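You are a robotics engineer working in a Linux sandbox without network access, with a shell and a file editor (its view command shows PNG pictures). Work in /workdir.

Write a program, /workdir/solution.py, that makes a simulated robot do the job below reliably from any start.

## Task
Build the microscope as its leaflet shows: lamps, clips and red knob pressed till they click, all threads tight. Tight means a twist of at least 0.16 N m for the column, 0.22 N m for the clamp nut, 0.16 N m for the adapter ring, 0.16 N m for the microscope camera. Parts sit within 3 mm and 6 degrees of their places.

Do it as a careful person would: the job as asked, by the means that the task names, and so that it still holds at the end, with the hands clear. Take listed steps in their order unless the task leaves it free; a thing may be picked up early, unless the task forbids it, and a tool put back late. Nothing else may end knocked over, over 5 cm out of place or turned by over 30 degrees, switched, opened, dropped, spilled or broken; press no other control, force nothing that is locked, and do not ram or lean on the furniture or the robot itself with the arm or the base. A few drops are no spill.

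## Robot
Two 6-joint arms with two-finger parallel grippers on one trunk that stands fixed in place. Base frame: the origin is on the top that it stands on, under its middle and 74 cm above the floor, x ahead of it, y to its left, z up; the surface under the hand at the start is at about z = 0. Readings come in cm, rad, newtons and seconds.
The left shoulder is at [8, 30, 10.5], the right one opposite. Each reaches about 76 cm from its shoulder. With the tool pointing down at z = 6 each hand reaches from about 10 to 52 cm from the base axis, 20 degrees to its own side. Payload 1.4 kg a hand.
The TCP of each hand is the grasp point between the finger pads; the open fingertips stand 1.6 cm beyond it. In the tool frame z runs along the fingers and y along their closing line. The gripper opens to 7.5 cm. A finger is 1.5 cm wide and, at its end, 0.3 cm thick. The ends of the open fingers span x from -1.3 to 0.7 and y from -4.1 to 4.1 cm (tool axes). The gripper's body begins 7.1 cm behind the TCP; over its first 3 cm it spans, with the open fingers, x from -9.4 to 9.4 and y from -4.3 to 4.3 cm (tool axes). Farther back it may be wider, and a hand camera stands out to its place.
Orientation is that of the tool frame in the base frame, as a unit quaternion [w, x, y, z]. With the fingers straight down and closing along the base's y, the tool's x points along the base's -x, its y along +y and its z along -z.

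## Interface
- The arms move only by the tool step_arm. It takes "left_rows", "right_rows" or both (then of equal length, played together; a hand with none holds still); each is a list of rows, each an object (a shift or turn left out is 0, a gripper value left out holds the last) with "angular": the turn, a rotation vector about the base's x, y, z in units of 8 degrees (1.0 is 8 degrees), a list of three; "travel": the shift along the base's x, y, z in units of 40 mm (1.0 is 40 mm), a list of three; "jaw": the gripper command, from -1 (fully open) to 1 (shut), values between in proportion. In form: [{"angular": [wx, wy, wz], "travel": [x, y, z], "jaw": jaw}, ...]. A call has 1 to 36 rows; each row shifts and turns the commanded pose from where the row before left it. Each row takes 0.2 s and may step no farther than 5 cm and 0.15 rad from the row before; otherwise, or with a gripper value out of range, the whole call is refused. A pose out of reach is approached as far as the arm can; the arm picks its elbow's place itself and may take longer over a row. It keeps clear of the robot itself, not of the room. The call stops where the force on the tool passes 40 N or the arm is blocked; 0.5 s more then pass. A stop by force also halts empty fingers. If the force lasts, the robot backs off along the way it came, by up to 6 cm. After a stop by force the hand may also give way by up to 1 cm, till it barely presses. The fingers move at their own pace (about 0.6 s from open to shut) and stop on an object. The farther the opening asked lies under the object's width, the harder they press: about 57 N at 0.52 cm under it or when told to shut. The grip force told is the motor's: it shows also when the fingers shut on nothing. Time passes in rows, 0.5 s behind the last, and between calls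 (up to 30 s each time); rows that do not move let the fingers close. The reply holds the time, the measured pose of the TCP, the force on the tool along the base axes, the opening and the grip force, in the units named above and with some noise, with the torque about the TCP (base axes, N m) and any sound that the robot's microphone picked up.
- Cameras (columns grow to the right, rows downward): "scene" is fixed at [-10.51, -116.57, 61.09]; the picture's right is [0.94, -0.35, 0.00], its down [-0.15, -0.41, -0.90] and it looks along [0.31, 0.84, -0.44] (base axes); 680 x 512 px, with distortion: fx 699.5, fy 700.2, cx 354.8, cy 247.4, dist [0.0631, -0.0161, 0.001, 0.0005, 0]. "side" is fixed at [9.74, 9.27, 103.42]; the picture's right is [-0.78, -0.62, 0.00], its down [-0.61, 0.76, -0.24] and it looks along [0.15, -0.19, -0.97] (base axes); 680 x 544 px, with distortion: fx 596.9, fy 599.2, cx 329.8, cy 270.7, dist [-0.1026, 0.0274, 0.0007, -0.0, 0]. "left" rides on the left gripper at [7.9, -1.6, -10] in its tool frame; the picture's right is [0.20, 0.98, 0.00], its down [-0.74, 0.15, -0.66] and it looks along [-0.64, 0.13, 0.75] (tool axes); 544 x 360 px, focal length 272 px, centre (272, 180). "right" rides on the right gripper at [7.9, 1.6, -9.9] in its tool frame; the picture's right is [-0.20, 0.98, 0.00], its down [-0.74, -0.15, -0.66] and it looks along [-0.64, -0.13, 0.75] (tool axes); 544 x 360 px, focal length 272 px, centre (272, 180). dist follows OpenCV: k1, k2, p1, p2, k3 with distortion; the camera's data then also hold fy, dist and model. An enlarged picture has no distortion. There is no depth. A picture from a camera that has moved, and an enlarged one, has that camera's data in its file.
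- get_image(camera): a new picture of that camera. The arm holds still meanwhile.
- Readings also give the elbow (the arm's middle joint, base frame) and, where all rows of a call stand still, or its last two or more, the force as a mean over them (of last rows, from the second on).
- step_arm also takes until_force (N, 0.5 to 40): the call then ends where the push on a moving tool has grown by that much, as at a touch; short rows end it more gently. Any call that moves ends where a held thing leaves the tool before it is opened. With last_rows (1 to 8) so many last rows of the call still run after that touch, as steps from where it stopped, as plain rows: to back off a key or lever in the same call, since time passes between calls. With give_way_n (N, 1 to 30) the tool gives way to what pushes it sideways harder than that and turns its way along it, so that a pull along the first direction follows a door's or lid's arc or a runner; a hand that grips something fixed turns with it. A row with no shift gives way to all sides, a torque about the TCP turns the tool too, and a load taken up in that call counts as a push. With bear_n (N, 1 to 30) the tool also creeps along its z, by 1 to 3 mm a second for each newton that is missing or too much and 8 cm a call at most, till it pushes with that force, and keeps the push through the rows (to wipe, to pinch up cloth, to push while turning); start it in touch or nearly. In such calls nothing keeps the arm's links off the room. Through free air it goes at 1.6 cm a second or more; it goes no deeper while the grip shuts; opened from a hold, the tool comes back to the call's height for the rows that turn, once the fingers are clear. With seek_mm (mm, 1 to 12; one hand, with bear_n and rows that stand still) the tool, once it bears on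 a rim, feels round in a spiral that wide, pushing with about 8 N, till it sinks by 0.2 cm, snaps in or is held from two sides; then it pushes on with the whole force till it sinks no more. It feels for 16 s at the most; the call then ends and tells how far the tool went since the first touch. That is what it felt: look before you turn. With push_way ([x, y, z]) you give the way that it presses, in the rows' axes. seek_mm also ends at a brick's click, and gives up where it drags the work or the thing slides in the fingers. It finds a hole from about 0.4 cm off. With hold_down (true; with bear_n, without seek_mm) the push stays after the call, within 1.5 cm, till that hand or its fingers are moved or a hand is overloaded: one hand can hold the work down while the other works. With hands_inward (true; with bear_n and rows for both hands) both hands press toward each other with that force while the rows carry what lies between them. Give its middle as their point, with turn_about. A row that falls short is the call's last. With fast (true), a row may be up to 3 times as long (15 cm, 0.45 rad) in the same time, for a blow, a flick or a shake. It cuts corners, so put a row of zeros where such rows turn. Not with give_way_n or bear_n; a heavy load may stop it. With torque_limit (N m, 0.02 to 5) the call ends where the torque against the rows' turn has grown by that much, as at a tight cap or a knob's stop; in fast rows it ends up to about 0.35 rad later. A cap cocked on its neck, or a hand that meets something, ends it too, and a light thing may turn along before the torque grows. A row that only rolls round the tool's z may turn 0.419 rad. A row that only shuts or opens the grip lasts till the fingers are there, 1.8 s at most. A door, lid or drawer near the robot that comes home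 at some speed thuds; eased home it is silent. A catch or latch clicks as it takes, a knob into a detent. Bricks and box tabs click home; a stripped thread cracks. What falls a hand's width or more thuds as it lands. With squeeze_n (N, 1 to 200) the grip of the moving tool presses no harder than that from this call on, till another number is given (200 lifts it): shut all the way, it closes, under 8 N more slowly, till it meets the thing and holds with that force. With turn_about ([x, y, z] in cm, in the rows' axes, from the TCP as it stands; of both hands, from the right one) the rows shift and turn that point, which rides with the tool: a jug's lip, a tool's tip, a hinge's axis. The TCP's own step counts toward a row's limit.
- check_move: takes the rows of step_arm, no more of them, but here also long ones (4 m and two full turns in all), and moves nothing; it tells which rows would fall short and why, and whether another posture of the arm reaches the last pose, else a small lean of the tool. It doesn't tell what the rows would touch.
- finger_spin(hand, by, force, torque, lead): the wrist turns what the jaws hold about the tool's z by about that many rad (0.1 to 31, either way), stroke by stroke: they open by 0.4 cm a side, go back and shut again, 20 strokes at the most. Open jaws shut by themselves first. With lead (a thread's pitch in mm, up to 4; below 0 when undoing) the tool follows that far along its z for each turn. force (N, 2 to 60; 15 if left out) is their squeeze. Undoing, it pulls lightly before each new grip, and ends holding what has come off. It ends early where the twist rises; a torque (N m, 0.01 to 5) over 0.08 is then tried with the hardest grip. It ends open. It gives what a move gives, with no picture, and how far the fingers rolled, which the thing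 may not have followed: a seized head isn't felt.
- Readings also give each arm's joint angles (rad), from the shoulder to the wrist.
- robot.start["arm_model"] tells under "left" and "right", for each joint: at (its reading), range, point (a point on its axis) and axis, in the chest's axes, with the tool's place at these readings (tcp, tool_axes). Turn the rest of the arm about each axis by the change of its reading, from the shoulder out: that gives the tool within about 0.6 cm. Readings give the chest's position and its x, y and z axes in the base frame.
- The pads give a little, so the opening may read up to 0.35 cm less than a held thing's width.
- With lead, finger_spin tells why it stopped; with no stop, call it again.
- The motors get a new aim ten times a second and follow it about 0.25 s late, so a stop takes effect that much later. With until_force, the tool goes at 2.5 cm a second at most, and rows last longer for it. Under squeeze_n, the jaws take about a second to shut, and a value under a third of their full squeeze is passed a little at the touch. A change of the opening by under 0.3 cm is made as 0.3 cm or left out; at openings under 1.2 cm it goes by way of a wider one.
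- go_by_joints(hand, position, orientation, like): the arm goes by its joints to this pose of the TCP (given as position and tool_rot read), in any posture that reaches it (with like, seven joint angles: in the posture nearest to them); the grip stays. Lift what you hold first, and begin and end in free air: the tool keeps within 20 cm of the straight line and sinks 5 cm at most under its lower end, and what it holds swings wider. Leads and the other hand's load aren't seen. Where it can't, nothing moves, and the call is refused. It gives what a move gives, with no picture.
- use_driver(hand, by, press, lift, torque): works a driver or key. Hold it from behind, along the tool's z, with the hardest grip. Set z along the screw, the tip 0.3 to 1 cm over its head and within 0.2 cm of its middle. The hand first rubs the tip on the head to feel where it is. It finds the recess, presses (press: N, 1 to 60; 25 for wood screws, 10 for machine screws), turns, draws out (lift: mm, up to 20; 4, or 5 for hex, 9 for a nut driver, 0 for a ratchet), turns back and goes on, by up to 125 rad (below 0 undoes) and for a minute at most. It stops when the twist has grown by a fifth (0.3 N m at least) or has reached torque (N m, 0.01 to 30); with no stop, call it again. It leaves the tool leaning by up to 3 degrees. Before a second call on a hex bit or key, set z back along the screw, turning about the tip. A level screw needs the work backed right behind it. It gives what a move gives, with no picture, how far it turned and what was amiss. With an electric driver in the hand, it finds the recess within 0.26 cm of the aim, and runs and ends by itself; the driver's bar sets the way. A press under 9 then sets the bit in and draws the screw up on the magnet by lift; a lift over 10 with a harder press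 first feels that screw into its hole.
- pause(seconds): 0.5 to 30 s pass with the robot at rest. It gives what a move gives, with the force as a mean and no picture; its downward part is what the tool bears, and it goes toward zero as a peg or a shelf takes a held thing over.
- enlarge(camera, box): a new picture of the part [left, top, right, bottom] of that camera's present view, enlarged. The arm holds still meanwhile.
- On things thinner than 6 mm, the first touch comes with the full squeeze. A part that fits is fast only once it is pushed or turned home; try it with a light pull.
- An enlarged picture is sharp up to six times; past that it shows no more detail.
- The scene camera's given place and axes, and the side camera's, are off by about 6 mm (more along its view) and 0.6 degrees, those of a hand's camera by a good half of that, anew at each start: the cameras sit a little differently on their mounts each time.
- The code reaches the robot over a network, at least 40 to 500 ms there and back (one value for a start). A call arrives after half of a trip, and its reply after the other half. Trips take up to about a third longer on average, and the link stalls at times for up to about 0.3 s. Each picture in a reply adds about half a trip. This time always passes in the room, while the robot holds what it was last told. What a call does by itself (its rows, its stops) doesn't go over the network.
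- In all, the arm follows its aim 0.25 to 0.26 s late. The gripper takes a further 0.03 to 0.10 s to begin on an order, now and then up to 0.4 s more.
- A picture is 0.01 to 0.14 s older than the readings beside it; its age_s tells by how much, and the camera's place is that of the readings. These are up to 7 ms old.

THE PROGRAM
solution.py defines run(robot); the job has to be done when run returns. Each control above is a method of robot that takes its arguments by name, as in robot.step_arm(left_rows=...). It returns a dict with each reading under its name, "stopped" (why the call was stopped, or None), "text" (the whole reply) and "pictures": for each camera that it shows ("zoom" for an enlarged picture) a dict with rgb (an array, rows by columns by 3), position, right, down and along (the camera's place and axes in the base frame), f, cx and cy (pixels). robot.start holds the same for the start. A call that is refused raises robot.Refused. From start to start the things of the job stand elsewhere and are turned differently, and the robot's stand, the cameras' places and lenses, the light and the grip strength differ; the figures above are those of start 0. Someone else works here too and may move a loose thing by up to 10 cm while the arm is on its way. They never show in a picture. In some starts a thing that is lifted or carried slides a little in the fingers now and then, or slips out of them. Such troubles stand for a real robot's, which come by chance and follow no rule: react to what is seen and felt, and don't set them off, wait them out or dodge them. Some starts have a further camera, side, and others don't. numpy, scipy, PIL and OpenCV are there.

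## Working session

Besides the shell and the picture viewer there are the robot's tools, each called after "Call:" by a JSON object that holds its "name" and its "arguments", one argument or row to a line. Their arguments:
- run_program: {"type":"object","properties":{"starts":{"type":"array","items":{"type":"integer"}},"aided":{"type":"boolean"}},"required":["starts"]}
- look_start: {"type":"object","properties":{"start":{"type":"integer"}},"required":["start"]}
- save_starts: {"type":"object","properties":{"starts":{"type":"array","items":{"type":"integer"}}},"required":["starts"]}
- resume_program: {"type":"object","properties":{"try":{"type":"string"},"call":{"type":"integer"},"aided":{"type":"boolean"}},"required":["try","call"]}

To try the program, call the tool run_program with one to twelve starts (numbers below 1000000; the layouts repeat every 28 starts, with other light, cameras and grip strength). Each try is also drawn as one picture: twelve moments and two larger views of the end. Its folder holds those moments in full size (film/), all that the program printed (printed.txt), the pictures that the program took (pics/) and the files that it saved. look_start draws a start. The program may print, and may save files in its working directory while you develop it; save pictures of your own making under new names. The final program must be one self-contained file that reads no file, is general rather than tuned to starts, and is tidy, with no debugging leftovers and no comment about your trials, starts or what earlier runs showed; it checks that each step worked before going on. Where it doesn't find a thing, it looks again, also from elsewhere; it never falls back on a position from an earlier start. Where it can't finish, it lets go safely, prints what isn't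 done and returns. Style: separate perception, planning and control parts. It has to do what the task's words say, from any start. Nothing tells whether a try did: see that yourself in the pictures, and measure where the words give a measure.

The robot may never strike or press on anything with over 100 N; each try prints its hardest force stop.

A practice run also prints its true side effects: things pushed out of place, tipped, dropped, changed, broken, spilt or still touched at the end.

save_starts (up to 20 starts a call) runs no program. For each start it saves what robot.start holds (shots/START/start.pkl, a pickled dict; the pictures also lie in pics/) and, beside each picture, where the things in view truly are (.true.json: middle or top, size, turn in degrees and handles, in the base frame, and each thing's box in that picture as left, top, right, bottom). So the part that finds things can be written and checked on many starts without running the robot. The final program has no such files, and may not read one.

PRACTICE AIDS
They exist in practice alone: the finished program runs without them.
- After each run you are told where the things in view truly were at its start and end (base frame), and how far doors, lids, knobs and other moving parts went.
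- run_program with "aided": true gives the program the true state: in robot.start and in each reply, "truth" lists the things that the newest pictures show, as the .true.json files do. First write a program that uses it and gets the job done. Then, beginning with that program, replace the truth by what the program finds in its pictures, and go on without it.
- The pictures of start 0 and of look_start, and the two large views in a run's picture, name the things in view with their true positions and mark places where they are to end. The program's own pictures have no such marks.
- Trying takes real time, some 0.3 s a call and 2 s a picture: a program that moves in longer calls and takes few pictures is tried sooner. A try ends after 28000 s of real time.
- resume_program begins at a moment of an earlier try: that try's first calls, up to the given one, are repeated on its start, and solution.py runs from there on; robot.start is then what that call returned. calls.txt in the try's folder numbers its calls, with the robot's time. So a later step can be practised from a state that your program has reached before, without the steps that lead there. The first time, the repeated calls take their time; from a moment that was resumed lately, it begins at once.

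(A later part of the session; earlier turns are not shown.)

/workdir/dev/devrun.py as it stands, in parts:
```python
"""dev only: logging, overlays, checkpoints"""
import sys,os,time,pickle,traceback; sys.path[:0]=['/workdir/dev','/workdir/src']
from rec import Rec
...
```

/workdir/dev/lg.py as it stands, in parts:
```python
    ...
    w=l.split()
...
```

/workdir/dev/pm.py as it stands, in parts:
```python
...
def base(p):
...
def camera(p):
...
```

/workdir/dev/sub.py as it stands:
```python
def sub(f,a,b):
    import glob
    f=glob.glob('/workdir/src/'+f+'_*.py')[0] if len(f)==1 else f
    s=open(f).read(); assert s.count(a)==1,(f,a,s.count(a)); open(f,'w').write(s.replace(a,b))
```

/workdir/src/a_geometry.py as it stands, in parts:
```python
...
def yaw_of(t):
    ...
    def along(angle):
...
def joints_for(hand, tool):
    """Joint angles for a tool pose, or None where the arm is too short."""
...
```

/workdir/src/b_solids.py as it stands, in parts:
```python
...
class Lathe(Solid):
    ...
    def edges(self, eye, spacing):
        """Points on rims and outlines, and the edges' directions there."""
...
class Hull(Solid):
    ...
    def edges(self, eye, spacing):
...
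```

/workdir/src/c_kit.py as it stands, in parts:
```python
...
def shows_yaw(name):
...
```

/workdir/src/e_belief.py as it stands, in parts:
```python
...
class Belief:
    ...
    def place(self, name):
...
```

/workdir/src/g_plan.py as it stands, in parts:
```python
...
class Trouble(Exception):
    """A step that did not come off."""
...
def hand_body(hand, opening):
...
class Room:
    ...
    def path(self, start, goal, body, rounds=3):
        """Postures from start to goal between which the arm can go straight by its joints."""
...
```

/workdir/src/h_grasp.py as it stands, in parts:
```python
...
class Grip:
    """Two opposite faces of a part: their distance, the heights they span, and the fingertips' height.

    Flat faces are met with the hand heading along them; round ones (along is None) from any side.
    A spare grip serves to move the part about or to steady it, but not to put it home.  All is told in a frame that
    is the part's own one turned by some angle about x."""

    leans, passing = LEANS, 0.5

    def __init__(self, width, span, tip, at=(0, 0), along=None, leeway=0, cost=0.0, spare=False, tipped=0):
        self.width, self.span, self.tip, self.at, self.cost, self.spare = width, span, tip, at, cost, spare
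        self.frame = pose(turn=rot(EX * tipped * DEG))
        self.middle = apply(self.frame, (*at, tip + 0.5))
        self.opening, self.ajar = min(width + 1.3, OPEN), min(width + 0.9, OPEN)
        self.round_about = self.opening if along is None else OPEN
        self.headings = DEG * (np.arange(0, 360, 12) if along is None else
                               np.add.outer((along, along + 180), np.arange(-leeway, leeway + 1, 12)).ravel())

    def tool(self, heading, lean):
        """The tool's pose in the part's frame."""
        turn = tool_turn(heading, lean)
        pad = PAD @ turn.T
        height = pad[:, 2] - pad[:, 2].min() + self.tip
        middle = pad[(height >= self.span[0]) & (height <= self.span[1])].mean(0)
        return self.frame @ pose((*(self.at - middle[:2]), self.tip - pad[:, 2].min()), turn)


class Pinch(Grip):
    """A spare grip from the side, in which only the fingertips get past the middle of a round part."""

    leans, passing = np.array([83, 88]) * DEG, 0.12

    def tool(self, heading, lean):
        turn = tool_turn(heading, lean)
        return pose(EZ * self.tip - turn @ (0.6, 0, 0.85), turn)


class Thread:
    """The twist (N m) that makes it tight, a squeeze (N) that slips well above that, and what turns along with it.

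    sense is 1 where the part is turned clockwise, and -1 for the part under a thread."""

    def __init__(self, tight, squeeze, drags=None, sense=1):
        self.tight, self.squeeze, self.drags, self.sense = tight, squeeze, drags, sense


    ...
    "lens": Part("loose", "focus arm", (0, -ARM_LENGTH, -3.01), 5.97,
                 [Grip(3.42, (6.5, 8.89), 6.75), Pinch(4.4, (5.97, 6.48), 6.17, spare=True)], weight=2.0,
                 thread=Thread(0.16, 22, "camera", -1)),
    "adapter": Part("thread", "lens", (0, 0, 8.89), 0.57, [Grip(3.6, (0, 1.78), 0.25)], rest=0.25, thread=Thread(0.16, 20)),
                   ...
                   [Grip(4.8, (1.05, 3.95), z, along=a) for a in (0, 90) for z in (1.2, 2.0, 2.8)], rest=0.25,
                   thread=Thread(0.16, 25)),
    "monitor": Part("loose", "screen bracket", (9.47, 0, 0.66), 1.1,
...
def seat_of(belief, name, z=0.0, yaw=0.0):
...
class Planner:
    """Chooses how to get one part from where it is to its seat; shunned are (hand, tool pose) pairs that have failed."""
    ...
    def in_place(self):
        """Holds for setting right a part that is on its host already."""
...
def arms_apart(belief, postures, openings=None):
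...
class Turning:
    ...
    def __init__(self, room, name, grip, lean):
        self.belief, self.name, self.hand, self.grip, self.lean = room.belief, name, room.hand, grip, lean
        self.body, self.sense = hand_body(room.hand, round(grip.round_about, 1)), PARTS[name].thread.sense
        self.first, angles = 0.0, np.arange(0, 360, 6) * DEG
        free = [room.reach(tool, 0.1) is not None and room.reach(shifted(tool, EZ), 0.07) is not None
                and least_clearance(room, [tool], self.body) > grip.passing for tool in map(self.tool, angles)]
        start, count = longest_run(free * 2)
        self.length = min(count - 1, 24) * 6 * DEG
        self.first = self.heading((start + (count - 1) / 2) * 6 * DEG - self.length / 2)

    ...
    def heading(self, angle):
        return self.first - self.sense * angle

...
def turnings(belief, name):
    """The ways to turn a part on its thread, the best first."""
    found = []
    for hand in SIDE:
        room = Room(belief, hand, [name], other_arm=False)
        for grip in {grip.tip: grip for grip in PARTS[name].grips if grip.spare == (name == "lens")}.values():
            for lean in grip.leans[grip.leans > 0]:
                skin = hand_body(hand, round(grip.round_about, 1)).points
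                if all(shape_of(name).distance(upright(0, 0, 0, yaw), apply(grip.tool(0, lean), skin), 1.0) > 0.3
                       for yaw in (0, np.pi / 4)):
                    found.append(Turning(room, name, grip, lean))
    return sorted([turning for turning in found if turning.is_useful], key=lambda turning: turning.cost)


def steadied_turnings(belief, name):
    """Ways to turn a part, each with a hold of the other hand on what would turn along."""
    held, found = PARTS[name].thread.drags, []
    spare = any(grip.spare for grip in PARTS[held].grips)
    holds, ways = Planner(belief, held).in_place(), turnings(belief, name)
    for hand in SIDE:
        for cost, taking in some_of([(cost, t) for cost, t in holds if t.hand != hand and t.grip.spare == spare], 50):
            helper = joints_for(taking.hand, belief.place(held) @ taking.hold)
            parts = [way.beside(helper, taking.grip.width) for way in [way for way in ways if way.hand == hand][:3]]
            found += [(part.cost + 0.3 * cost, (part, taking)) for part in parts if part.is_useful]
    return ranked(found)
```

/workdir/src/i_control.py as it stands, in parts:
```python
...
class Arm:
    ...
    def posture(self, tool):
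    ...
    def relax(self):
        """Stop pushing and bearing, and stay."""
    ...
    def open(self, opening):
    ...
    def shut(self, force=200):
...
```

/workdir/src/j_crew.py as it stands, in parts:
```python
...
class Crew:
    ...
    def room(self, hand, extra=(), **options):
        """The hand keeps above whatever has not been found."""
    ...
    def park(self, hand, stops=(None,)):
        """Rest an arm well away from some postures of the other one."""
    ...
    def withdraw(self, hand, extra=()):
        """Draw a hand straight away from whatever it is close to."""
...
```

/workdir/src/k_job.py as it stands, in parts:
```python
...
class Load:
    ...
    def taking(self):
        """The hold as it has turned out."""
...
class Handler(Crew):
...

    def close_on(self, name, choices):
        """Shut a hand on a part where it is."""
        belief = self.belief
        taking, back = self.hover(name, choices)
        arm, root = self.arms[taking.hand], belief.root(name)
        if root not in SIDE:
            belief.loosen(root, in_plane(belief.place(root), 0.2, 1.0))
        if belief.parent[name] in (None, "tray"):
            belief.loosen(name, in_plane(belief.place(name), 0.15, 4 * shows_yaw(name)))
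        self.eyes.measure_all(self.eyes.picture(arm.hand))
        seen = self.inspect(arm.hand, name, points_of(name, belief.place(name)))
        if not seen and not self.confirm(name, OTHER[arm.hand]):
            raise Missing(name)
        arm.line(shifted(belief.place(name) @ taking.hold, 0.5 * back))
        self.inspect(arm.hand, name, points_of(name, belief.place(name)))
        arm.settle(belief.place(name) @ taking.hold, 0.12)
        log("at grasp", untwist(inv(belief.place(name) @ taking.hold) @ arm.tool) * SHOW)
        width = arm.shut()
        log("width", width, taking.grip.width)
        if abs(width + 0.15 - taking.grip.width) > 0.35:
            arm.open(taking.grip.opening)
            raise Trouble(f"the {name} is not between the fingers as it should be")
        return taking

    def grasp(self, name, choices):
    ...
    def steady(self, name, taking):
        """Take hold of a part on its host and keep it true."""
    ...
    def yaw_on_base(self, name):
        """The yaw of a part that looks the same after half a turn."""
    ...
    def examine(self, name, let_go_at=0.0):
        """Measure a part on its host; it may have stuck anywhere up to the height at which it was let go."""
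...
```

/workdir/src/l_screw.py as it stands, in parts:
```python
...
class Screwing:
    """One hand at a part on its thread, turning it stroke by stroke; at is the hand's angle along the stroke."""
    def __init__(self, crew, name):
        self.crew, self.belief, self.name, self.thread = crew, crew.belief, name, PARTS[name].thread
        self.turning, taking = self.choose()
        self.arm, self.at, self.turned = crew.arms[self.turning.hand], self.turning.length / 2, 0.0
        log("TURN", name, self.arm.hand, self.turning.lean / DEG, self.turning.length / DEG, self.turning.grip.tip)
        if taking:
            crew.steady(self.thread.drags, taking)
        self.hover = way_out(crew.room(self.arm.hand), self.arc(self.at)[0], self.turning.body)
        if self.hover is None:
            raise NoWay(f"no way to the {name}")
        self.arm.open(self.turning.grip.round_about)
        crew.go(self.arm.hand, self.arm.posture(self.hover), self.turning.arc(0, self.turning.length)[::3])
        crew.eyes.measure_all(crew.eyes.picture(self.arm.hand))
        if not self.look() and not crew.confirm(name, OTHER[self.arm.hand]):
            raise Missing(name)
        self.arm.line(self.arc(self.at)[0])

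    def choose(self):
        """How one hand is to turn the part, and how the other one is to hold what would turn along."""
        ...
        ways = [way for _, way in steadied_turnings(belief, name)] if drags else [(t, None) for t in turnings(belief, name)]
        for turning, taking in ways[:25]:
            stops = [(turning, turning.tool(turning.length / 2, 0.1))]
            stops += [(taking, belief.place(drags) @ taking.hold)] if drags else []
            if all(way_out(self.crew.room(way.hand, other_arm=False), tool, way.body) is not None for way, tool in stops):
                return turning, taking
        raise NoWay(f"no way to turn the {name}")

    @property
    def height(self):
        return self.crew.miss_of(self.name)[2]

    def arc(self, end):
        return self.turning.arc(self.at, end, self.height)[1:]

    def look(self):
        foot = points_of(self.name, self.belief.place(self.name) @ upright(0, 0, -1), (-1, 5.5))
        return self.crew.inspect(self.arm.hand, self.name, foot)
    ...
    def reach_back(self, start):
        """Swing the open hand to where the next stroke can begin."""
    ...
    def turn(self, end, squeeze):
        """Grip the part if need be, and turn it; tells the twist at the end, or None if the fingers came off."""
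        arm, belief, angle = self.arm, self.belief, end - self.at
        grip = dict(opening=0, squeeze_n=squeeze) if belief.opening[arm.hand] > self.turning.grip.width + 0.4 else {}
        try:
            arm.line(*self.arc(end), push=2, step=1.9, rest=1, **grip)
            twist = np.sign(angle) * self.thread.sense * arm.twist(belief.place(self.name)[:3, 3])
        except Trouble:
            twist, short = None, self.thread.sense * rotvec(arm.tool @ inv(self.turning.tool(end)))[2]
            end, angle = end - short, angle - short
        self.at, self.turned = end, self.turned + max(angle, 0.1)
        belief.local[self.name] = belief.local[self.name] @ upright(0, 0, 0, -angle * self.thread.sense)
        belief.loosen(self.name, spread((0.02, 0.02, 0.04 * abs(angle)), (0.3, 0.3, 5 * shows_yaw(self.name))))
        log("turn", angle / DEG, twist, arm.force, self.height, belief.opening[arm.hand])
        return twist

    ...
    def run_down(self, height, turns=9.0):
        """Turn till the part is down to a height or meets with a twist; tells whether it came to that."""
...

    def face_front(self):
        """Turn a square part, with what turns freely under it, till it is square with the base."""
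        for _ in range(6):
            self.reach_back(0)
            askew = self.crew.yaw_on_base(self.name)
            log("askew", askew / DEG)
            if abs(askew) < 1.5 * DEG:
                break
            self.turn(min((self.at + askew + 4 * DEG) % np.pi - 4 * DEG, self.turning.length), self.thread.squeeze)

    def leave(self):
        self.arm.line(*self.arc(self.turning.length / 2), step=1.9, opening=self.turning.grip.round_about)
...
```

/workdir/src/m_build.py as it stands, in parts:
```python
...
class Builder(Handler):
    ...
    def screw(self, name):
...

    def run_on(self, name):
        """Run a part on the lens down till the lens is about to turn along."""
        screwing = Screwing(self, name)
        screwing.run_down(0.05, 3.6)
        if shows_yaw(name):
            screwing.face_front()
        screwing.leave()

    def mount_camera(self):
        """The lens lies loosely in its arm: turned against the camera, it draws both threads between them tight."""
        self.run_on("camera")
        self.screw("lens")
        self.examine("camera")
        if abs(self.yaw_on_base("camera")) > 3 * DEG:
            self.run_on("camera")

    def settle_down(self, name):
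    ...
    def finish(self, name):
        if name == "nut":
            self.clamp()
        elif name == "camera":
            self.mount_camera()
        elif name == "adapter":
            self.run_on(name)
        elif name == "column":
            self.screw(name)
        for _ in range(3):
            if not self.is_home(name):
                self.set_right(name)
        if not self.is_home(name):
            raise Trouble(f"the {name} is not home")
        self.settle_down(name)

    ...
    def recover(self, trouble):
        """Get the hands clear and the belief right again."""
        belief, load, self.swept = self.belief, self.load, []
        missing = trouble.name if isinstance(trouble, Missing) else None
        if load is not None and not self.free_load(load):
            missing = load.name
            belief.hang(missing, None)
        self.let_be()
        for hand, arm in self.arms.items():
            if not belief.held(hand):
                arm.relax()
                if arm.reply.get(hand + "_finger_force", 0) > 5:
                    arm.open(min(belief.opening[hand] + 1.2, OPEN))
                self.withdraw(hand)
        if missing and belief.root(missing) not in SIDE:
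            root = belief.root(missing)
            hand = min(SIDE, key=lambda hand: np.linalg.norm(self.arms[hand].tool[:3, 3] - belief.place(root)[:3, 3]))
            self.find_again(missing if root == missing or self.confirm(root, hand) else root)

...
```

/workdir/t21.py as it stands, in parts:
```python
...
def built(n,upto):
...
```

```bash
cd /workdir && python dev/lg.py 041 -q | cut -c1-150 > /tmp/l.txt; grep -v " turn " /tmp/l.txt | head -50; awk '$1>1225' /tmp/l.txt | grep " turn " | head -70
```

```text
1127 TAKE camera right 35.00 180.00 2.00 (0, 0)
1135 at grasp [ .04 .03 .11 -.09 .2 .07]
1136 width 4.76 4.80
1138 in hand True [-.01 -.01 -.03 -.45 .33 .03] force [ .2 -.6 -2.2]
1141 remeasured right 1 [ .18 -.31 1.08 .41 -1.81 .64]
1144 remeasured left 1 [ .2 -.3 1.09 .5 -2.09 .68]
1150 aligned [ .19 .09 .65 .2 -.94 -.13]
1155 aligned [-.01 .02 1.18 -. .44 .01]
1156 lowered .15 [ .1 .03 .32 .04 -.16 .04] [. .8 1.1]
1159 let go [ .1 .03 .32 .04 -.16 .04]
1161 END camera [-.03 -.06 .33 -.05 .15 . ]
1161 SAVED camera on wall 60 cpu 11
1161 TURN camera left 70.00 126.00 1.20
1230 askew 66.74
1233 askew .58
1236 SAVED camera down wall 376 cpu 23
1236 TURN lens right 88.00 84.00 6.17
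1238 TAKE camera left 49.00 .00 2.80 (0, 0)
1244 at grasp [ .08 .03 .02 .17 -.03 .01]
1245 width 4.76 4.80
1247 remeasured left 1 [-.18 .09 .08 -.5 2.75 1.53]
1250 remeasured right 1 [ .15 .15 .15 -.58 .77 1.21]
1449 SAVED crash wall 2031 cpu 59
1226 turn 30.07 .05 [-.5 -.7 3. ] .07 4.80
1227 turn 30.07 .04 [-1.4 2.1 1.5] .07 4.80
1228 turn 30.07 .06 [-2.5 .7 1.9] .07 4.80
1231 turn 66.74 .10 [-2.5 .8 .5] .06 4.80
1260 turn 79.71 None [ 2.4 -3.8 .7] .18 2.03
1263 turn 73.33 None [. .6 .1] .18 .00
1266 turn 46.66 None [-4.6 -3.8 1. ] .18 .16
1269 turn 17.60 None [-1.2 -.1 .5] .17 .00
1272 turn 28.00 .01 [-.1 .2 -.6] .16 .00
1273 turn 28.00 .04 [-1.3 1.3 -.5] .16 .00
1274 turn 28.00 .03 [-.7 .6 -.1] .16 .00
1277 turn 28.00 .05 [.6 1.1 .4] .16 .00
1278 turn 28.00 .07 [-1. -.6 -1.7] .16 .00
1279 turn 28.00 .04 [-.7 1.4 -.6] .16 .00
1282 turn 28.00 .04 [-.1 -.4 .3] .16 .00
1283 turn 28.00 .05 [-1.1 1.2 -.3] .16 .00
1284 turn 28.00 .06 [-3. .9 -.3] .16 .00
1287 turn 28.00 .04 [ .1 1. -2.4] .15 .00
1288 turn 28.00 .00 [-1. -.1 -.3] .15 .00
1289 turn 28.00 -.01 [ 1.1 .5 -.4] .15 .00
1292 turn 28.00 .08 [-1.7 -.9 -1.2] .15 .00
1293 turn 28.00 .04 [-1. .8 -.6] .15 .00
1294 turn 28.00 -.01 [-2.4 -.5 .1] .15 .00
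1297 turn 28.00 .01 [.8 1.9 . ] .15 .08
1298 turn 28.00 -.02 [-.9 .1 -1.1] .15 .08
1299 turn 28.00 .05 [-1.2 .3 -.5] .15 .08
1302 turn 28.00 .04 [-.9 1.2 .9] .14 .00
1303 turn 28.00 .01 [-2. .6 -.5] .14 .00
1304 turn 28.00 .10 [-2.3 1.1 . ] .14 .00
1307 turn 28.00 .05 [-.2 .2 -.3] .14 .00
1308 turn 28.00 .09 [-2.2 .5 -.8] .14 .00
1309 turn 28.00 .05 [-2.3 1.3 -.3] .14 .00
1312 turn 28.00 .02 [-.2 .7 -.3] .14 .00
1313 turn 28.00 -.03 [1.2 .6 .4] .14 .00
1314 turn 28.00 .03 [-.9 .3 -.6] .14 .00
1317 turn 28.00 .02 [-.2 .4 -.3] .14 .00
1318 turn 28.00 .03 [-1. .3 -.1] .14 .00
1319 turn 28.00 -.00 [-.6 .6 . ] .14 .00
1322 turn 28.00 .02 [-.5 1.1 .5] .14 .00
1323 turn 28.00 -.02 [-.2 . -1.9] .14 .00
1324 turn 28.00 .00 [-.3 .3 -.3] .14 .00
1327 turn 28.00 .04 [-.8 .6 .5] .14 .00
1328 turn 28.00 .04 [-.9 -.2 .8] .14 .00
1329 turn 28.00 .01 [-.4 .8 -.3] .14 .00
1332 turn 28.00 .04 [.2 1.4 .7] .14 .00
1333 turn 28.00 .04 [-.8 .2 -.6] .14 .00
1334 turn 28.00 .02 [-.3 .2 .2] .14 .00
1337 turn 28.00 .02 [ .2 1.2 -.4] .14 .00
1338 turn 28.00 .04 [-1.3 . -.3] .14 .00
1339 turn 28.00 .04 [-1.2 1.4 . ] .14 .00
1342 turn 28.00 .02 [-.7 1.5 .1] .14 .00
1343 turn 28.00 .03 [ .1 .2 -.8] .14 .00
1344 turn 28.00 .05 [-1. .4 -.3] .14 .00
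1347 turn 28.00 -.02 [-.3 .5 .7] .14 .00
1348 turn 28.00 .01 [-.1 -.3 .5] .14 .00
1349 turn 28.00 .04 [-1.3 .8 -1.9] .14 .00
1352 turn 28.00 -.00 [1.1 2. .2] .14 .00
1353 turn 28.00 .02 [-1.1 .4 -1.1] .14 .00
1354 turn 28.00 .03 [-1. .4 . ] .14 .00
1357 turn 28.00 .01 [-1.1 . .6] .14 .00
1358 turn 28.00 .04 [-.6 -.5 -.4] .14 .00
1359 turn 28.00 .05 [-2. -.3 .3] .14 .00
1362 turn 28.00 .07 [-.7 1.6 -.4] .14 .00
1363 turn 28.00 -.02 [-1. -.2 -.3] .14 .00
1364 turn 28.00 .03 [ .2 1.8 -1.4] .14 .00
1367 turn 28.00 -.00 [ .6 1.4 -1.2] .14 .04
1368 turn 28.00 .06 [-.3 .3 -.4] .14 .04
1369 turn 28.00 .06 [-1.5 .4 1.2] .14 .04
1372 turn 28.00 .01 [-.2 1.2 .1] .14 .00
1373 turn 28.00 .03 [-.7 -.5 .4] .14 .00
```

```bash
cd /workdir && python dev/lg.py 041 1160 1225 -q | grep " turn " | awk 'NR%3==0' | cut -c1-80; python dev/txt.py 041 1251 1266 | cut -c1-330; python dev/ov.py 041 1250 1257 1259 1262 1265 1268
```

```text
1176 turn 90.55 .02 [-2.2 1.1 .7] .29 4.80
1185 turn 90.24 .07 [-3. .9 . ] .22 4.80
1192 turn 29.95 .07 [-1.6 .6 .8] .16 4.80
1197 turn 30.09 .06 [-3.2 3.3 .1] .17 4.80
1202 turn 30.02 .07 [-.8 .4 .7] .16 4.76
1207 turn 30.09 .02 [-.8 .4 .8] .13 4.80
1212 turn 30.07 .06 [ 1.7 -2.6 3.6] .11 4.76
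1217 turn 29.94 .04 [-.9 .7 1. ] .09 4.80
1222 turn 30.08 .06 [-.8 .9 1.2] .08 4.80
1251  l 1  2067.4 p [29.9, -6.6, 27.48] F [0.8, -0.5, 3.8] T [0.11, -0.01, 0.02] g 4.76  ["left joints allow a turn about the tool's z of: [1.222, -2.793]"]
1252  l 1  2068.4 p [29.79, -6.5, 27.51] F [4.3, -1.6, 6.4] T [0.37, 0.08, -0.01] g 4.76  ["left joints allow a turn about the tool's z of: [1.222, -2.967]"]
1253  l 1  2069.2 p [29.79, -6.51, 27.46] F [-2.2, 1.5, -0.2] T [0.07, -0.01, 0.0] g 4.76  ["left joints allow a turn about the tool's z of: [1.222, -2.967]"]
1254  r 9  2072.1 p [26.23, -11.2, 20.34] F [1.1, -0.8, 2.2] T [0.02, 0.07, 0.06] g 5.73  ["right joints allow a turn about the tool's z of: [1.92, -1.92]"]
1257  r 5  2074.9 p [28.86, -8.03, 19.51] F [-7.1, -7.1, 0.5] T [-0.08, 0.13, -0.18] g 5.77  ["right joints allow a turn about the tool's z of: [1.92, -1.92]"]
1258  r 7  2077.0 p [28.31, -7.19, 19.48] F [-0.1, -1.9, -1.5] T [-0.06, 0.01, 0.06] g 5.73  ["right joints allow a turn about the tool's z of: [1.92, -2.094]"]
1260  r 13 {'squeeze_n': 22} 2082.4 p [30.48, -8.92, 18.06] F [2.4, -3.8, 0.7] T [0.08, -0.06, 0.03] g 2.03 stopped in row 13 (right hand): the held thing left the tool; the commanded pose is now the measured one ["right joints allow a turn about the tool's z of: [2.269, -1.92]", 'stopped in row 13 (right hand): the held thing l
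1261  r 13  2086.9 p [28.17, -6.63, 19.78] F [-1.1, -2.4, -2.4] T [0.04, 0.02, 0.09] g 5.69  ["right joints allow a turn about the tool's z of: [1.92, -2.094]"]
1263  r 14 {'squeeze_n': 22} 2092.6 p [29.92, -8.21, 19.52] F [0.0, 0.6, 0.1] T [0.03, -0.03, -0.03] g 0.0 stopped in row 12 (right hand): the held thing left the tool; the commanded pose is now the measured one ["right joints allow a turn about the tool's z of: [2.094, -1.92]", 'stopped in row 12 (right hand): the held thing le
1264  r 11  2096.0 p [28.23, -6.28, 19.7] F [-1.3, -2.1, 0.2] T [-0.08, 0.03, 0.16] g 5.73  ["right joints allow a turn about the tool's z of: [1.92, -2.094]"]
1266  r 14 {'squeeze_n': 22} 2101.0 p [28.57, -7.31, 19.98] F [-4.6, -3.8, 1.0] T [0.0, 0.03, 0.0] g 0.16 stopped in row 9 (right hand): the held thing left the tool; the commanded pose is now the measured one ["right joints allow a turn about the tool's z of: [1.92, -1.92]", 'stopped in row 9 (right hand): the held thing left t
```

View /workdir/v/a.png

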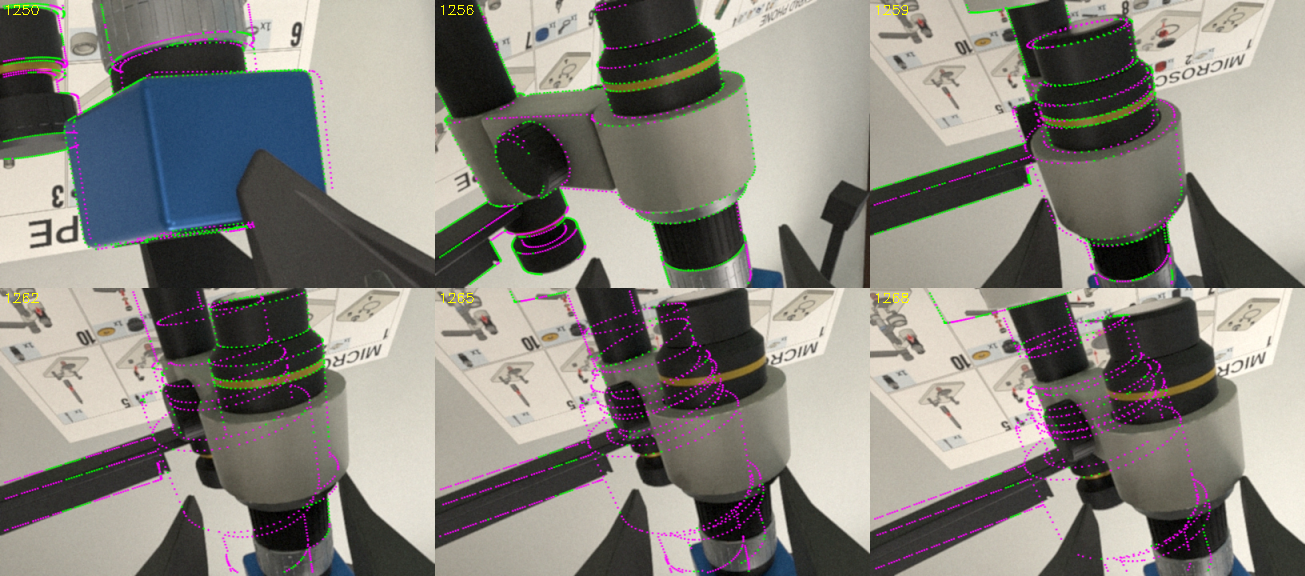

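```bash
cd /workdir && cat > /tmp/e.py <<'EOF'
import sys; sys.path.insert(0,'/workdir/dev')
from sub import sub
sub('h','leans, passing = LEANS, 0.5','leans, slack = LEANS, 1.3')
sub('h','min(width + 1.3, OPEN), min','min(width + self.slack, OPEN), min')
sub('h','''    """A spare grip from the side, in which only the fingertips get past the middle of a round part."""

    leans, passing = np.array([83, 88]) * DEG, 0.12
''','''    """A spare grip on a narrow flange, from the side and with the fingers' straight edges."""

    leans, slack = np.array([83, 88]) * DEG, 2.4
''')
sub('h','turn @ (0.6, 0, 0.85), turn)','turn @ (0.58, 0, 0.4), turn)')
sub('h','''    """The twist (N m) that makes it tight, a squeeze (N) that slips well above that, and what turns along with it.

    sense is 1 where the part is turned clockwise, and -1 for the part under a thread."""

    def __init__(self, tight, squeeze, drags=None, sense=1):
        self.tight, self.squeeze, self.drags, self.sense = tight, squeeze, drags, sense
''','''    """The twist (N m) that makes it tight, a squeeze (N) that slips well above that, and what turns along with it."""

    def __init__(self, tight, squeeze, drags=None):
        self.tight, self.squeeze, self.drags = tight, squeeze, drags
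''')
sub('h','''Pinch(4.4, (5.97, 6.48), 6.17, spare=True)], weight=2.0,
                 thread=Thread(0.16, 22, "camera", -1)),''','''Pinch(4.4, (5.97, 6.48), 6.2, spare=True)], weight=2.0),''')
sub('h','thread=Thread(0.16, 25)),','thread=Thread(0.16, 22, "lens")),')
sub('h','''        self.body, self.sense = hand_body(room.hand, round(grip.round_about, 1)), PARTS[name].thread.sense
        self.first, angles = 0.0, np.arange(0, 360, 6) * DEG
''','''        self.body, self.whole = hand_body(room.hand, round(grip.round_about, 1)), self
        self.first, angles = 0.0, np.arange(0, 360, 6) * DEG
''')
sub('h','self.body) > grip.passing for','self.body) > 0.5 for')
sub('h','return self.first - self.sense * angle','return self.first - angle')
sub('h','''if grip.spare == (name == "lens")}.values()''','''}.values()''')
sub('h','grips }.values()','grips}.values()')
sub('h','''    spare = any(grip.spare for grip in PARTS[held].grips)
''','')
sub('h','t.grip.spare == spare]','t.grip.spare]')
sub('h','for part in parts if part.is_useful]','for part in parts if part.length > 29 * DEG]')
sub('l','np.sign(angle) * self.thread.sense * arm','np.sign(angle) * arm')
sub('l','None, self.thread.sense * rotvec','None, rotvec')
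sub('l','-angle * self.thread.sense)','-angle)')
sub('l','''        self.turning, taking = self.choose()
        self.arm, self.at, self.turned = crew.arms[self.turning.hand], self.turning.length / 2, 0.0
        log("TURN", name, self.arm.hand, self.turning.lean / DEG, self.turning.length / DEG, self.turning.grip.tip)
        if taking:
            crew.steady(self.thread.drags, taking)
''','''        self.turning = self.prepare(*self.choose())
        self.arm, self.at, self.turned = crew.arms[self.turning.hand], self.turning.length / 2, 0.0
        log("TURN", name, self.arm.hand, self.turning.lean / DEG, self.turning.length / DEG, self.turning.grip.tip)
''')
sub('l','''    @property
    def height(self):''','''    def prepare(self, turning, taking):
        if taking:
            self.crew.steady(self.thread.drags, taking)
        return turning

    @property
    def height(self):''')
sub('l','''    def face_front(self):
        """Turn a square part, with what turns freely under it, till it is square with the base."""
        for _ in range(6):
            self.reach_back(0)
            askew = self.crew.yaw_on_base(self.name)
            log("askew", askew / DEG)
            if abs(askew) < 1.5 * DEG:
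                break
            self.turn(min((self.at + askew + 4 * DEG) % np.pi - 4 * DEG, self.turning.length), self.thread.squeeze)

''','')
open('/workdir/src/l_screw.py','a').write('''

class Ratchet(Screwing):
    """A hand at the camera, whose lens lies loosely in its arm.

    While the other hand holds the lens, a turn of the camera draws both threads between them tight; while it doesn't,
    all three parts turn together."""

    def prepare(self, turning, taking):
        self.pinch, self.holder = taking, self.crew.arms[taking.hand]
        self.low = turning.whole.first - turning.first
        self.high = self.low + turning.length
        log("RATCHET", self.low / DEG, self.high / DEG, taking.lean / DEG, taking.heading / DEG)
        return turning.whole

    def pull(self):
        """One stroke against the held lens, in short pieces; tells the greatest twist."""
        most = 0.0
        for angle in np.linspace(self.low, self.high, 2 + int((self.high - self.low) / (14 * DEG)))[1:]:
            twist = self.turn(angle, self.thread.squeeze)
            most = max(most, twist or 0.0)
            if twist is None or most > self.thread.tight + 0.24:
                break
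        self.arm.relax()
        return most

    def tighten(self):
        """Pull till two strokes running meet with more than the twist asked for and the arm's own friction."""
        crew, squeeze, twists = self.crew, self.thread.squeeze, []
        self.reach_back(max(0, self.low - np.pi / 2))
        self.turn(self.low, squeeze)
        crew.busy.add(self.arm.hand)
        crew.close_on(self.thread.drags, [(0, self.pinch)], squeeze)
        while len(twists) < 8:
            twists.append(self.pull())
            self.holder.open(self.pinch.grip.ajar)
            if len(twists) > 1 and min(twists[-2:]) > self.thread.tight + 0.2:
                return self.dismiss_holder()
            self.turn(self.low, squeeze)
            squeeze *= 1.2 if 0.2 < twists[-1] <= self.thread.tight + 0.2 else 1
            crew.shut_on(self.thread.drags, self.pinch, squeeze)
        raise Trouble(f"the {self.name} doesn't get tight")

    def dismiss_holder(self):
        self.holder.relax()
        self.holder.open(self.pinch.grip.opening)
        self.crew.withdraw(self.holder.hand)
        self.crew.park(self.holder.hand, [self.arm.posture(tool) for tool in self.turning.arc(0, self.turning.length)[::3]])
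        self.crew.busy.clear()

    def face_front(self):
        """Turn the camera till it is square with the base."""
        for _ in range(6):
            self.reach_back(0)
            askew = self.crew.yaw_on_base(self.name)
            log("askew", askew / DEG)
            if abs(askew) < 1.5 * DEG:
                break
            self.turn(min((self.at + askew + 4 * DEG) % np.pi - 4 * DEG, self.turning.length), self.thread.squeeze)
''')
sub('k','def close_on(self, name, choices):','def close_on(self, name, choices, squeeze=200):')
sub('k','''        width = arm.shut()
        log("width", width, taking.grip.width)
        if abs(width + 0.15 - taking.grip.width) > 0.35:
            arm.open(taking.grip.opening)
            raise Trouble(f"the {name} is not between the fingers as it should be")
        return taking
''','''        self.shut_on(name, taking, squeeze)
        return taking

    def shut_on(self, name, taking, squeeze):
        arm = self.arms[taking.hand]
        width = arm.shut(squeeze)
        log("width", width, taking.grip.width)
        if abs(width + 0.1 - taking.grip.width) > 0.37:
            arm.open(taking.grip.opening)
            raise Trouble(f"the {name} is not between the fingers as it should be")
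''')
sub('m','''    def run_on(self, name):
        """Run a part on the lens down till the lens is about to turn along."""
        screwing = Screwing(self, name)
        screwing.run_down(0.05, 3.6)
        if shows_yaw(name):
            screwing.face_front()
        screwing.leave()

    def mount_camera(self):
        """The lens lies loosely in its arm: turned against the camera, it draws both threads between them tight."""
        self.run_on("camera")
        self.screw("lens")
        self.examine("camera")
        if abs(self.yaw_on_base("camera")) > 3 * DEG:
            self.run_on("camera")
''','''    def mount_adapter(self):
        """Run the adapter down till the lens turns along; it is drawn tight together with the camera."""
        screwing = Screwing(self, "adapter")
        screwing.run_down(-0.05, 4.3)
        screwing.leave()

    def mount_camera(self):
        ratchet = Ratchet(self, "camera")
        ratchet.run_down(-0.05, 4.3)
        ratchet.tighten()
        ratchet.face_front()
        ratchet.leave()
''')
sub('m','self.run_on(name)','self.mount_adapter()')
sub('m','belief, load, self.swept = self.belief, self.load, []','belief, load, self.swept, self.busy = self.belief, self.load, [], set()')
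EOF
python /tmp/e.py; cat t22.py t21.py
```

```text
from t21 import *
for n in [int(a) for a in sys.argv[1:]]:
    b=built(n,'camera'); c=seat_of(b,'lens'); s='%d (%.0f,%.0f)'%(n,c[0,3],c[1,3])
    t0=time.time(); T=steadied_turnings(b,'lens'); s+=f' {len(T)} {time.time()-t0:.0f}s'
    for c,(t,h) in [next(x for x in T if x[1][0].hand==h) for h in SIDE if any(x[1][0].hand==h for x in T)]:
        s+=' | %.1f %s%.0f:%.0f@%.1f from %.0f/hold %.0f,%.0f,%.1f'%(c,t.hand[0],t.lean/DEG,t.length/DEG,t.grip.tip,t.first/DEG%360,h.lean/DEG,h.heading/DEG,h.grip.tip)
    t=turnings(b,'camera'); s+=' | cam %d %s %.0f:%.0f'%(len(t),t[0].hand[0],t[0].lean/DEG,t[0].length/DEG)
    print(s,flush=True)
from t3 import *
def built(n,upto):
    b=world(n)
    for k,p in PARTS.items():
        b.put(k,p.seat,spread(.1,1),p.host)
        if k==upto: break
    return b
if __name__=='__main__':
  for n in range(0,28,2):
    b=built(n,'camera'); c=seat_of(b,'nut'); s='%d col %.0f,%.0f yaw %.0f'%(n,c[0,3],c[1,3],yaw_of(c)/DEG)
    for k in ('nut','adapter','camera'):
        b=built(n,k); T=turnings(b,k); s+=' | '+k
        for h in SIDE:
            t=[t for t in T if t.hand==h][:2]; s+=' '+h[0]+','.join('%.0f:%.0f'%(t.lean/DEG,t.length/DEG) for t in t)
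    print(s,flush=True)
```

```bash
cd /workdir && cat > t22.py <<'EOF'
from t21 import *
for n in [int(a) for a in sys.argv[1:]]:
    b=built(n,'camera'); c=seat_of(b,'lens'); s='%d (%.0f,%.0f)'%(n,c[0,3],c[1,3])
    t0=time.time(); T=steadied_turnings(b,'camera'); s+=f' {len(T)} {time.time()-t0:.0f}s'
    for c,(t,h) in [next(x for x in T if x[1][0].hand==h) for h in SIDE if any(x[1][0].hand==h for x in T)]:
        s+=' | %.1f %s%.0f:%.0f/%.0f@%.1f from %.0f/hold %.0f,%.0f'%(c,t.hand[0],t.lean/DEG,t.length/DEG,t.whole.length/DEG,t.grip.tip,t.first/DEG%360,h.lean/DEG,h.heading/DEG)
    print(s,flush=True)
EOF
(python t22.py 0 2 4 6 8 10 12 14 16 18 20 22 24 26 > /tmp/a.txt &) ; python t22.py 1 3 5 7 9 11 13 15 17 19 21 23 25 27; sleep 20; cat /tmp/a.txt
```

```text
1 (30,-7) 0 8s
3 (31,-8) 0 5s
5 (26,-7) 0 4s
7 (33,-7) 0 4s
9 (26,-6) 0 4s
11 (32,-6) 0 4s
13 (27,-8) 0 4s
15 (29,-10) 0 4s
17 (28,-7) 0 4s
19 (29,-11) 0 4s
21 (27,-6) 2 5s | 1.2 l63:36/120@2.8 from 6/hold 88,168
23 (29,-6) 0 5s
25 (26,-17) 0 4s
27 (30,-7) 0 5s
0 (35,-7) 0 8s
2 (31,-8) 0 4s
4 (35,-8) 0 4s
6 (32,-6) 0 5s
8 (36,-7) 0 5s
10 (34,-7) 0 4s
12 (33,-6) 0 5s
14 (33,-6) 0 4s
16 (34,-8) 0 4s
18 (31,-7) 0 4s
20 (27,-8) 0 5s
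22 (27,-7) 0 4s
24 (26,-6) 0 4s
26 (34,-7) 0 5s
```

```bash
cd /workdir && cat > t28.py <<'EOF'
from t21 import *
for n in [int(a) for a in sys.argv[1:]]:
    b=built(n,'camera'); print(n,'yaw',round(yaw_of(b.place('base'))/DEG),seat_of(b,'lens')[:3,3].round())
    H=[t for c,t in Planner(b,'lens').in_place() if t.grip.spare]
    for h in SIDE:
        print('  pinch',h,sorted({(round(t.lean/DEG),round(t.heading/DEG)) for t in H if t.hand==h}))
        print('  turn',h,[(round(t.lean/DEG),t.grip.tip,round(t.first/DEG)%360,round(t.length/DEG)) for t in turnings(b,'camera') if t.hand==h])
EOF
python t28.py 1 0 5
```

```text
1 yaw -97 [30. -7. 12.]
  pinch left [(83, 0), (83, 36), (83, 48), (83, 60), (83, 72), (83, 84), (83, 96), (83, 108), (83, 336), (83, 348), (88, 0), (88, 12), (88, 24), (88, 36), (88, 48), (88, 60), (88, 72), (88, 84), (88, 96), (88, 348)]
  turn left [(70, 1.2, 102, 126), (70, 2.0, 102, 126), (70, 2.8, 102, 126), (63, 1.2, 102, 120), (77, 1.2, 102, 126), (77, 2.0, 102, 126), (77, 2.8, 102, 126), (56, 1.2, 96, 114), (56, 2.0, 96, 114), (84, 1.2, 102, 126), (84, 2.0, 102, 126), (84, 2.8, 102, 126), (63, 2.0, 96, 114), (63, 2.8, 96, 114), (49, 1.2, 90, 102), (49, 2.0, 90, 102), (56, 2.8, 90, 102)]
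  pinch right [(83, 84), (83, 96), (83, 108), (83, 120), (83, 132), (83, 144), (83, 168), (83, 180), (83, 192), (88, 96), (88, 108), (88, 120), (88, 132), (88, 144), (88, 156), (88, 168), (88, 180), (88, 192)]
  turn right [(56, 1.2, 198, 114), (56, 2.0, 198, 114), (49, 1.2, 192, 108), (63, 1.2, 198, 114), (63, 2.0, 198, 114), (63, 2.8, 198, 114), (42, 1.2, 192, 102), (70, 1.2, 198, 114), (70, 2.0, 198, 114), (70, 2.8, 198, 114), (49, 2.0, 192, 102), (49, 2.8, 192, 102), (77, 1.2, 198, 114), (77, 2.0, 198, 114), (77, 2.8, 198, 114), (56, 2.8, 192, 102), (84, 1.2, 192, 102), (84, 2.0, 192, 102), (84, 2.8, 192, 102)]
0 yaw -84 [35. -7. 12.]
  pinch left [(83, 0), (83, 36), (83, 48), (83, 60), (83, 72), (83, 84), (83, 96), (83, 336), (83, 348), (88, 0), (88, 12), (88, 24), (88, 36), (88, 48), (88, 60), (88, 72), (88, 84), (88, 96), (88, 336), (88, 348)]
  turn left [(70, 1.2, 96, 126), (70, 2.0, 96, 126), (77, 1.2, 96, 126), (77, 2.0, 96, 126), (77, 2.8, 96, 126), (70, 2.8, 90, 120), (84, 1.2, 96, 126), (84, 2.0, 96, 126), (84, 2.8, 96, 126), (63, 1.2, 90, 114), (63, 2.0, 90, 114), (63, 2.8, 90, 114), (56, 1.2, 84, 102), (56, 2.0, 84, 102), (56, 2.8, 84, 102)]
  pinch right [(83, 60), (83, 72), (83, 84), (83, 96), (83, 108), (83, 120), (83, 132), (83, 144), (83, 168), (83, 180), (88, 72), (88, 84), (88, 96), (88, 108), (88, 120), (88, 132), (88, 144), (88, 156), (88, 168), (88, 180)]
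  turn right [(70, 1.2, 186, 126), (63, 1.2, 180, 120), (77, 1.2, 186, 126), (77, 2.0, 186, 126), (56, 1.2, 180, 114), (56, 2.0, 180, 114), (56, 2.8, 180, 114), (70, 2.0, 180, 120), (70, 2.8, 180, 120), (49, 1.2, 174, 108), (63, 2.0, 180, 114), (63, 2.8, 180, 114), (77, 2.8, 180, 120), (42, 1.2, 174, 102), (49, 2.0, 174, 102), (49, 2.8, 174, 102), (84, 1.2, 180, 114), (84, 2.0, 180, 114), (84, 2.8, 180, 114)]
5 yaw -91 [26. -7. 12.]
  pinch left [(83, 0), (83, 36), (83, 48), (83, 60), (83, 72), (83, 84), (83, 96), (83, 336), (83, 348), (88, 0), (88, 12), (88, 24), (88, 36), (88, 48), (88, 60), (88, 72), (88, 84), (88, 336), (88, 348)]
  turn left [(70, 1.2, 90, 126), (63, 1.2, 90, 120), (63, 2.0, 90, 120), (63, 2.8, 90, 120), (77, 1.2, 90, 126), (77, 2.0, 90, 126), (77, 2.8, 90, 126), (56, 1.2, 84, 114), (70, 2.0, 90, 120), (70, 2.8, 90, 120), (49, 1.2, 84, 108), (56, 2.0, 84, 108), (56, 2.8, 84, 108), (84, 1.2, 90, 120), (84, 2.0, 90, 120), (84, 2.8, 90, 120), (49, 2.0, 78, 102), (49, 2.8, 78, 96)]
  pinch right [(83, 84), (83, 96), (83, 108), (83, 120), (83, 132), (83, 144), (83, 168), (83, 180), (83, 192), (88, 96), (88, 108), (88, 120), (88, 132), (88, 144), (88, 156), (88, 168), (88, 180), (88, 192)]
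  turn right [(63, 1.2, 198, 114), (63, 2.0, 198, 114), (56, 1.2, 192, 108), (56, 2.0, 192, 108), (70, 1.2, 198, 114), (70, 2.0, 198, 114), (49, 1.2, 192, 102), (49, 2.0, 192, 102), (63, 2.8, 192, 108), (77, 1.2, 198, 114), (77, 2.0, 198, 114), (77, 2.8, 198, 114), (42, 1.2, 186, 96), (56, 2.8, 192, 102), (70, 2.8, 192, 108), (49, 2.8, 186, 96), (84, 1.2, 192, 102), (84, 2.0, 192, 102), (84, 2.8, 192, 102)]
```

```bash
cd /workdir && cat > t28.py <<'EOF'
from t21 import *
for n in [int(a) for a in sys.argv[1:]]:
    b=built(n,'camera'); print(n,'yaw',round(yaw_of(b.place('base'))/DEG),seat_of(b,'lens')[:3,3].round())
    H=[t for c,t in Planner(b,'lens').in_place() if t.grip.spare]; W=turnings(b,'camera')
    for h,hd in (('left',(336,348,0)),('right',(168,180,192))):
      for t in [t for t in H if t.hand==h and round(t.heading/DEG) in hd and t.lean>85*DEG]:
        helper=joints_for(h,b.place('lens')@t.hold)
        for w in [w for w in W if w.hand!=h and w.grip.tip>2.5 and round(w.lean/DEG) in (56,70,84)]:
            print('  hold',h,round(t.heading/DEG),'turn',round(w.lean/DEG),round(w.first/DEG)%360,np.round([arms_apart(b,{h:helper,w.hand:joints_for(w.hand,w.tool(a))},{h:5.3,w.hand:4.8}) for a in np.arange(0,w.length+.01,12*DEG)],1))
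EOF
python t28.py 1 5
```

```text
1 yaw -97 [30. -7. 12.]
  hold left 348 turn 70 198 [1.8 2.  2.2 2.6 2.  1.8 1.8 1.9 2.2 1.3]
  hold left 348 turn 56 192 [1.9 2.5 2.9 2.5 1.9 2.  1.9 1.9 2. ]
  hold left 348 turn 84 192 [1.6 1.9 2.3 2.3 1.6 1.7 1.7 1.9 2. ]
  hold left 0 turn 70 198 [2.  2.2 2.6 2.  1.8 1.8 1.9 2.2 1.3 0.3]
  hold left 0 turn 56 192 [2.5 2.9 2.5 1.9 2.  1.9 1.9 2.  0.9]
  hold left 0 turn 84 192 [1.9 2.3 2.3 1.6 1.7 1.7 1.9 2.  0.9]
  hold right 168 turn 70 102 [-1.  -0.7  0.5  1.6  2.4  2.   2.1  2.3  2.6  2.9  2.9]
  hold right 168 turn 84 102 [-1.5 -0.6  0.5  1.7  2.2  2.2  1.9  2.1  2.4  2.7  2.7]
  hold right 168 turn 56 90 [0.3 0.5 1.6 2.1 2.1 2.3 2.6 2.9 3.2]
  hold right 180 turn 70 102 [-0.7  0.5  1.6  2.4  2.   2.1  2.3  2.6  2.9  2.9  2.6]
  hold right 180 turn 84 102 [-0.6  0.5  1.7  2.2  2.2  1.9  2.1  2.4  2.7  2.7  2.4]
  hold right 180 turn 56 90 [0.5 1.6 2.1 2.1 2.3 2.6 2.9 3.2 3.2]
  hold right 192 turn 70 102 [0.5 1.6 2.4 2.  2.1 2.3 2.6 2.9 2.9 2.6 2.3]
  hold right 192 turn 84 102 [0.5 1.7 2.2 2.2 1.9 2.1 2.4 2.7 2.7 2.4 2.1]
  hold right 192 turn 56 90 [1.6 2.1 2.1 2.3 2.6 2.9 3.2 3.2 2.9]
5 yaw -91 [26. -7. 12.]
  hold left 348 turn 56 192 [1.9 2.5 2.9 2.5 1.9 2.  1.9 1.9 2. ]
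  hold left 348 turn 70 192 [1.7 2.  2.3 2.  1.7 1.8 1.8 2.  1.9 0.9]
  hold left 348 turn 84 192 [1.6 1.9 2.3 2.3 1.6 1.7 1.7 1.9 2. ]
  hold left 336 turn 56 192 [2.  1.9 2.5 2.9 2.5 1.9 2.  1.9 1.9]
  hold left 336 turn 70 192 [1.8 1.7 2.  2.3 2.  1.7 1.8 1.8 2.  1.9]
  hold left 336 turn 84 192 [1.7 1.6 1.9 2.3 2.3 1.6 1.7 1.7 1.9]
  hold left 0 turn 56 192 [2.5 2.9 2.5 1.9 2.  1.9 1.9 2.  0.9]
  hold left 0 turn 70 192 [ 2.   2.3  2.   1.7  1.8  1.8  2.   1.9  0.9 -0.2]
  hold left 0 turn 84 192 [1.9 2.3 2.3 1.6 1.7 1.7 1.9 2.  0.9]
  hold right 168 turn 70 90 [-0.7  0.5  1.6  2.4  2.   2.1  2.3  2.6  2.9  2.9  2.6]
  hold right 168 turn 56 84 [0.4 0.9 2.2 2.  2.2 2.4 2.7 3.  3.4 3. ]
  hold right 168 turn 84 90 [-0.6  0.5  1.7  2.2  2.2  1.9  2.1  2.4  2.7  2.7  2.4]
  hold right 180 turn 70 90 [0.5 1.6 2.4 2.  2.1 2.3 2.6 2.9 2.9 2.6 2.3]
  hold right 180 turn 56 84 [0.9 2.2 2.  2.2 2.4 2.7 3.  3.4 3.  2.7]
  hold right 180 turn 84 90 [0.5 1.7 2.2 2.2 1.9 2.1 2.4 2.7 2.7 2.4 2.1]
  hold right 192 turn 70 90 [1.6 2.4 2.  2.1 2.3 2.6 2.9 2.9 2.6 2.3 2.1]
  hold right 192 turn 56 84 [2.2 2.  2.2 2.4 2.7 3.  3.4 3.  2.7 2.4]
  hold right 192 turn 84 90 [1.7 2.2 2.2 1.9 2.1 2.4 2.7 2.7 2.4 2.1 1.9]
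```

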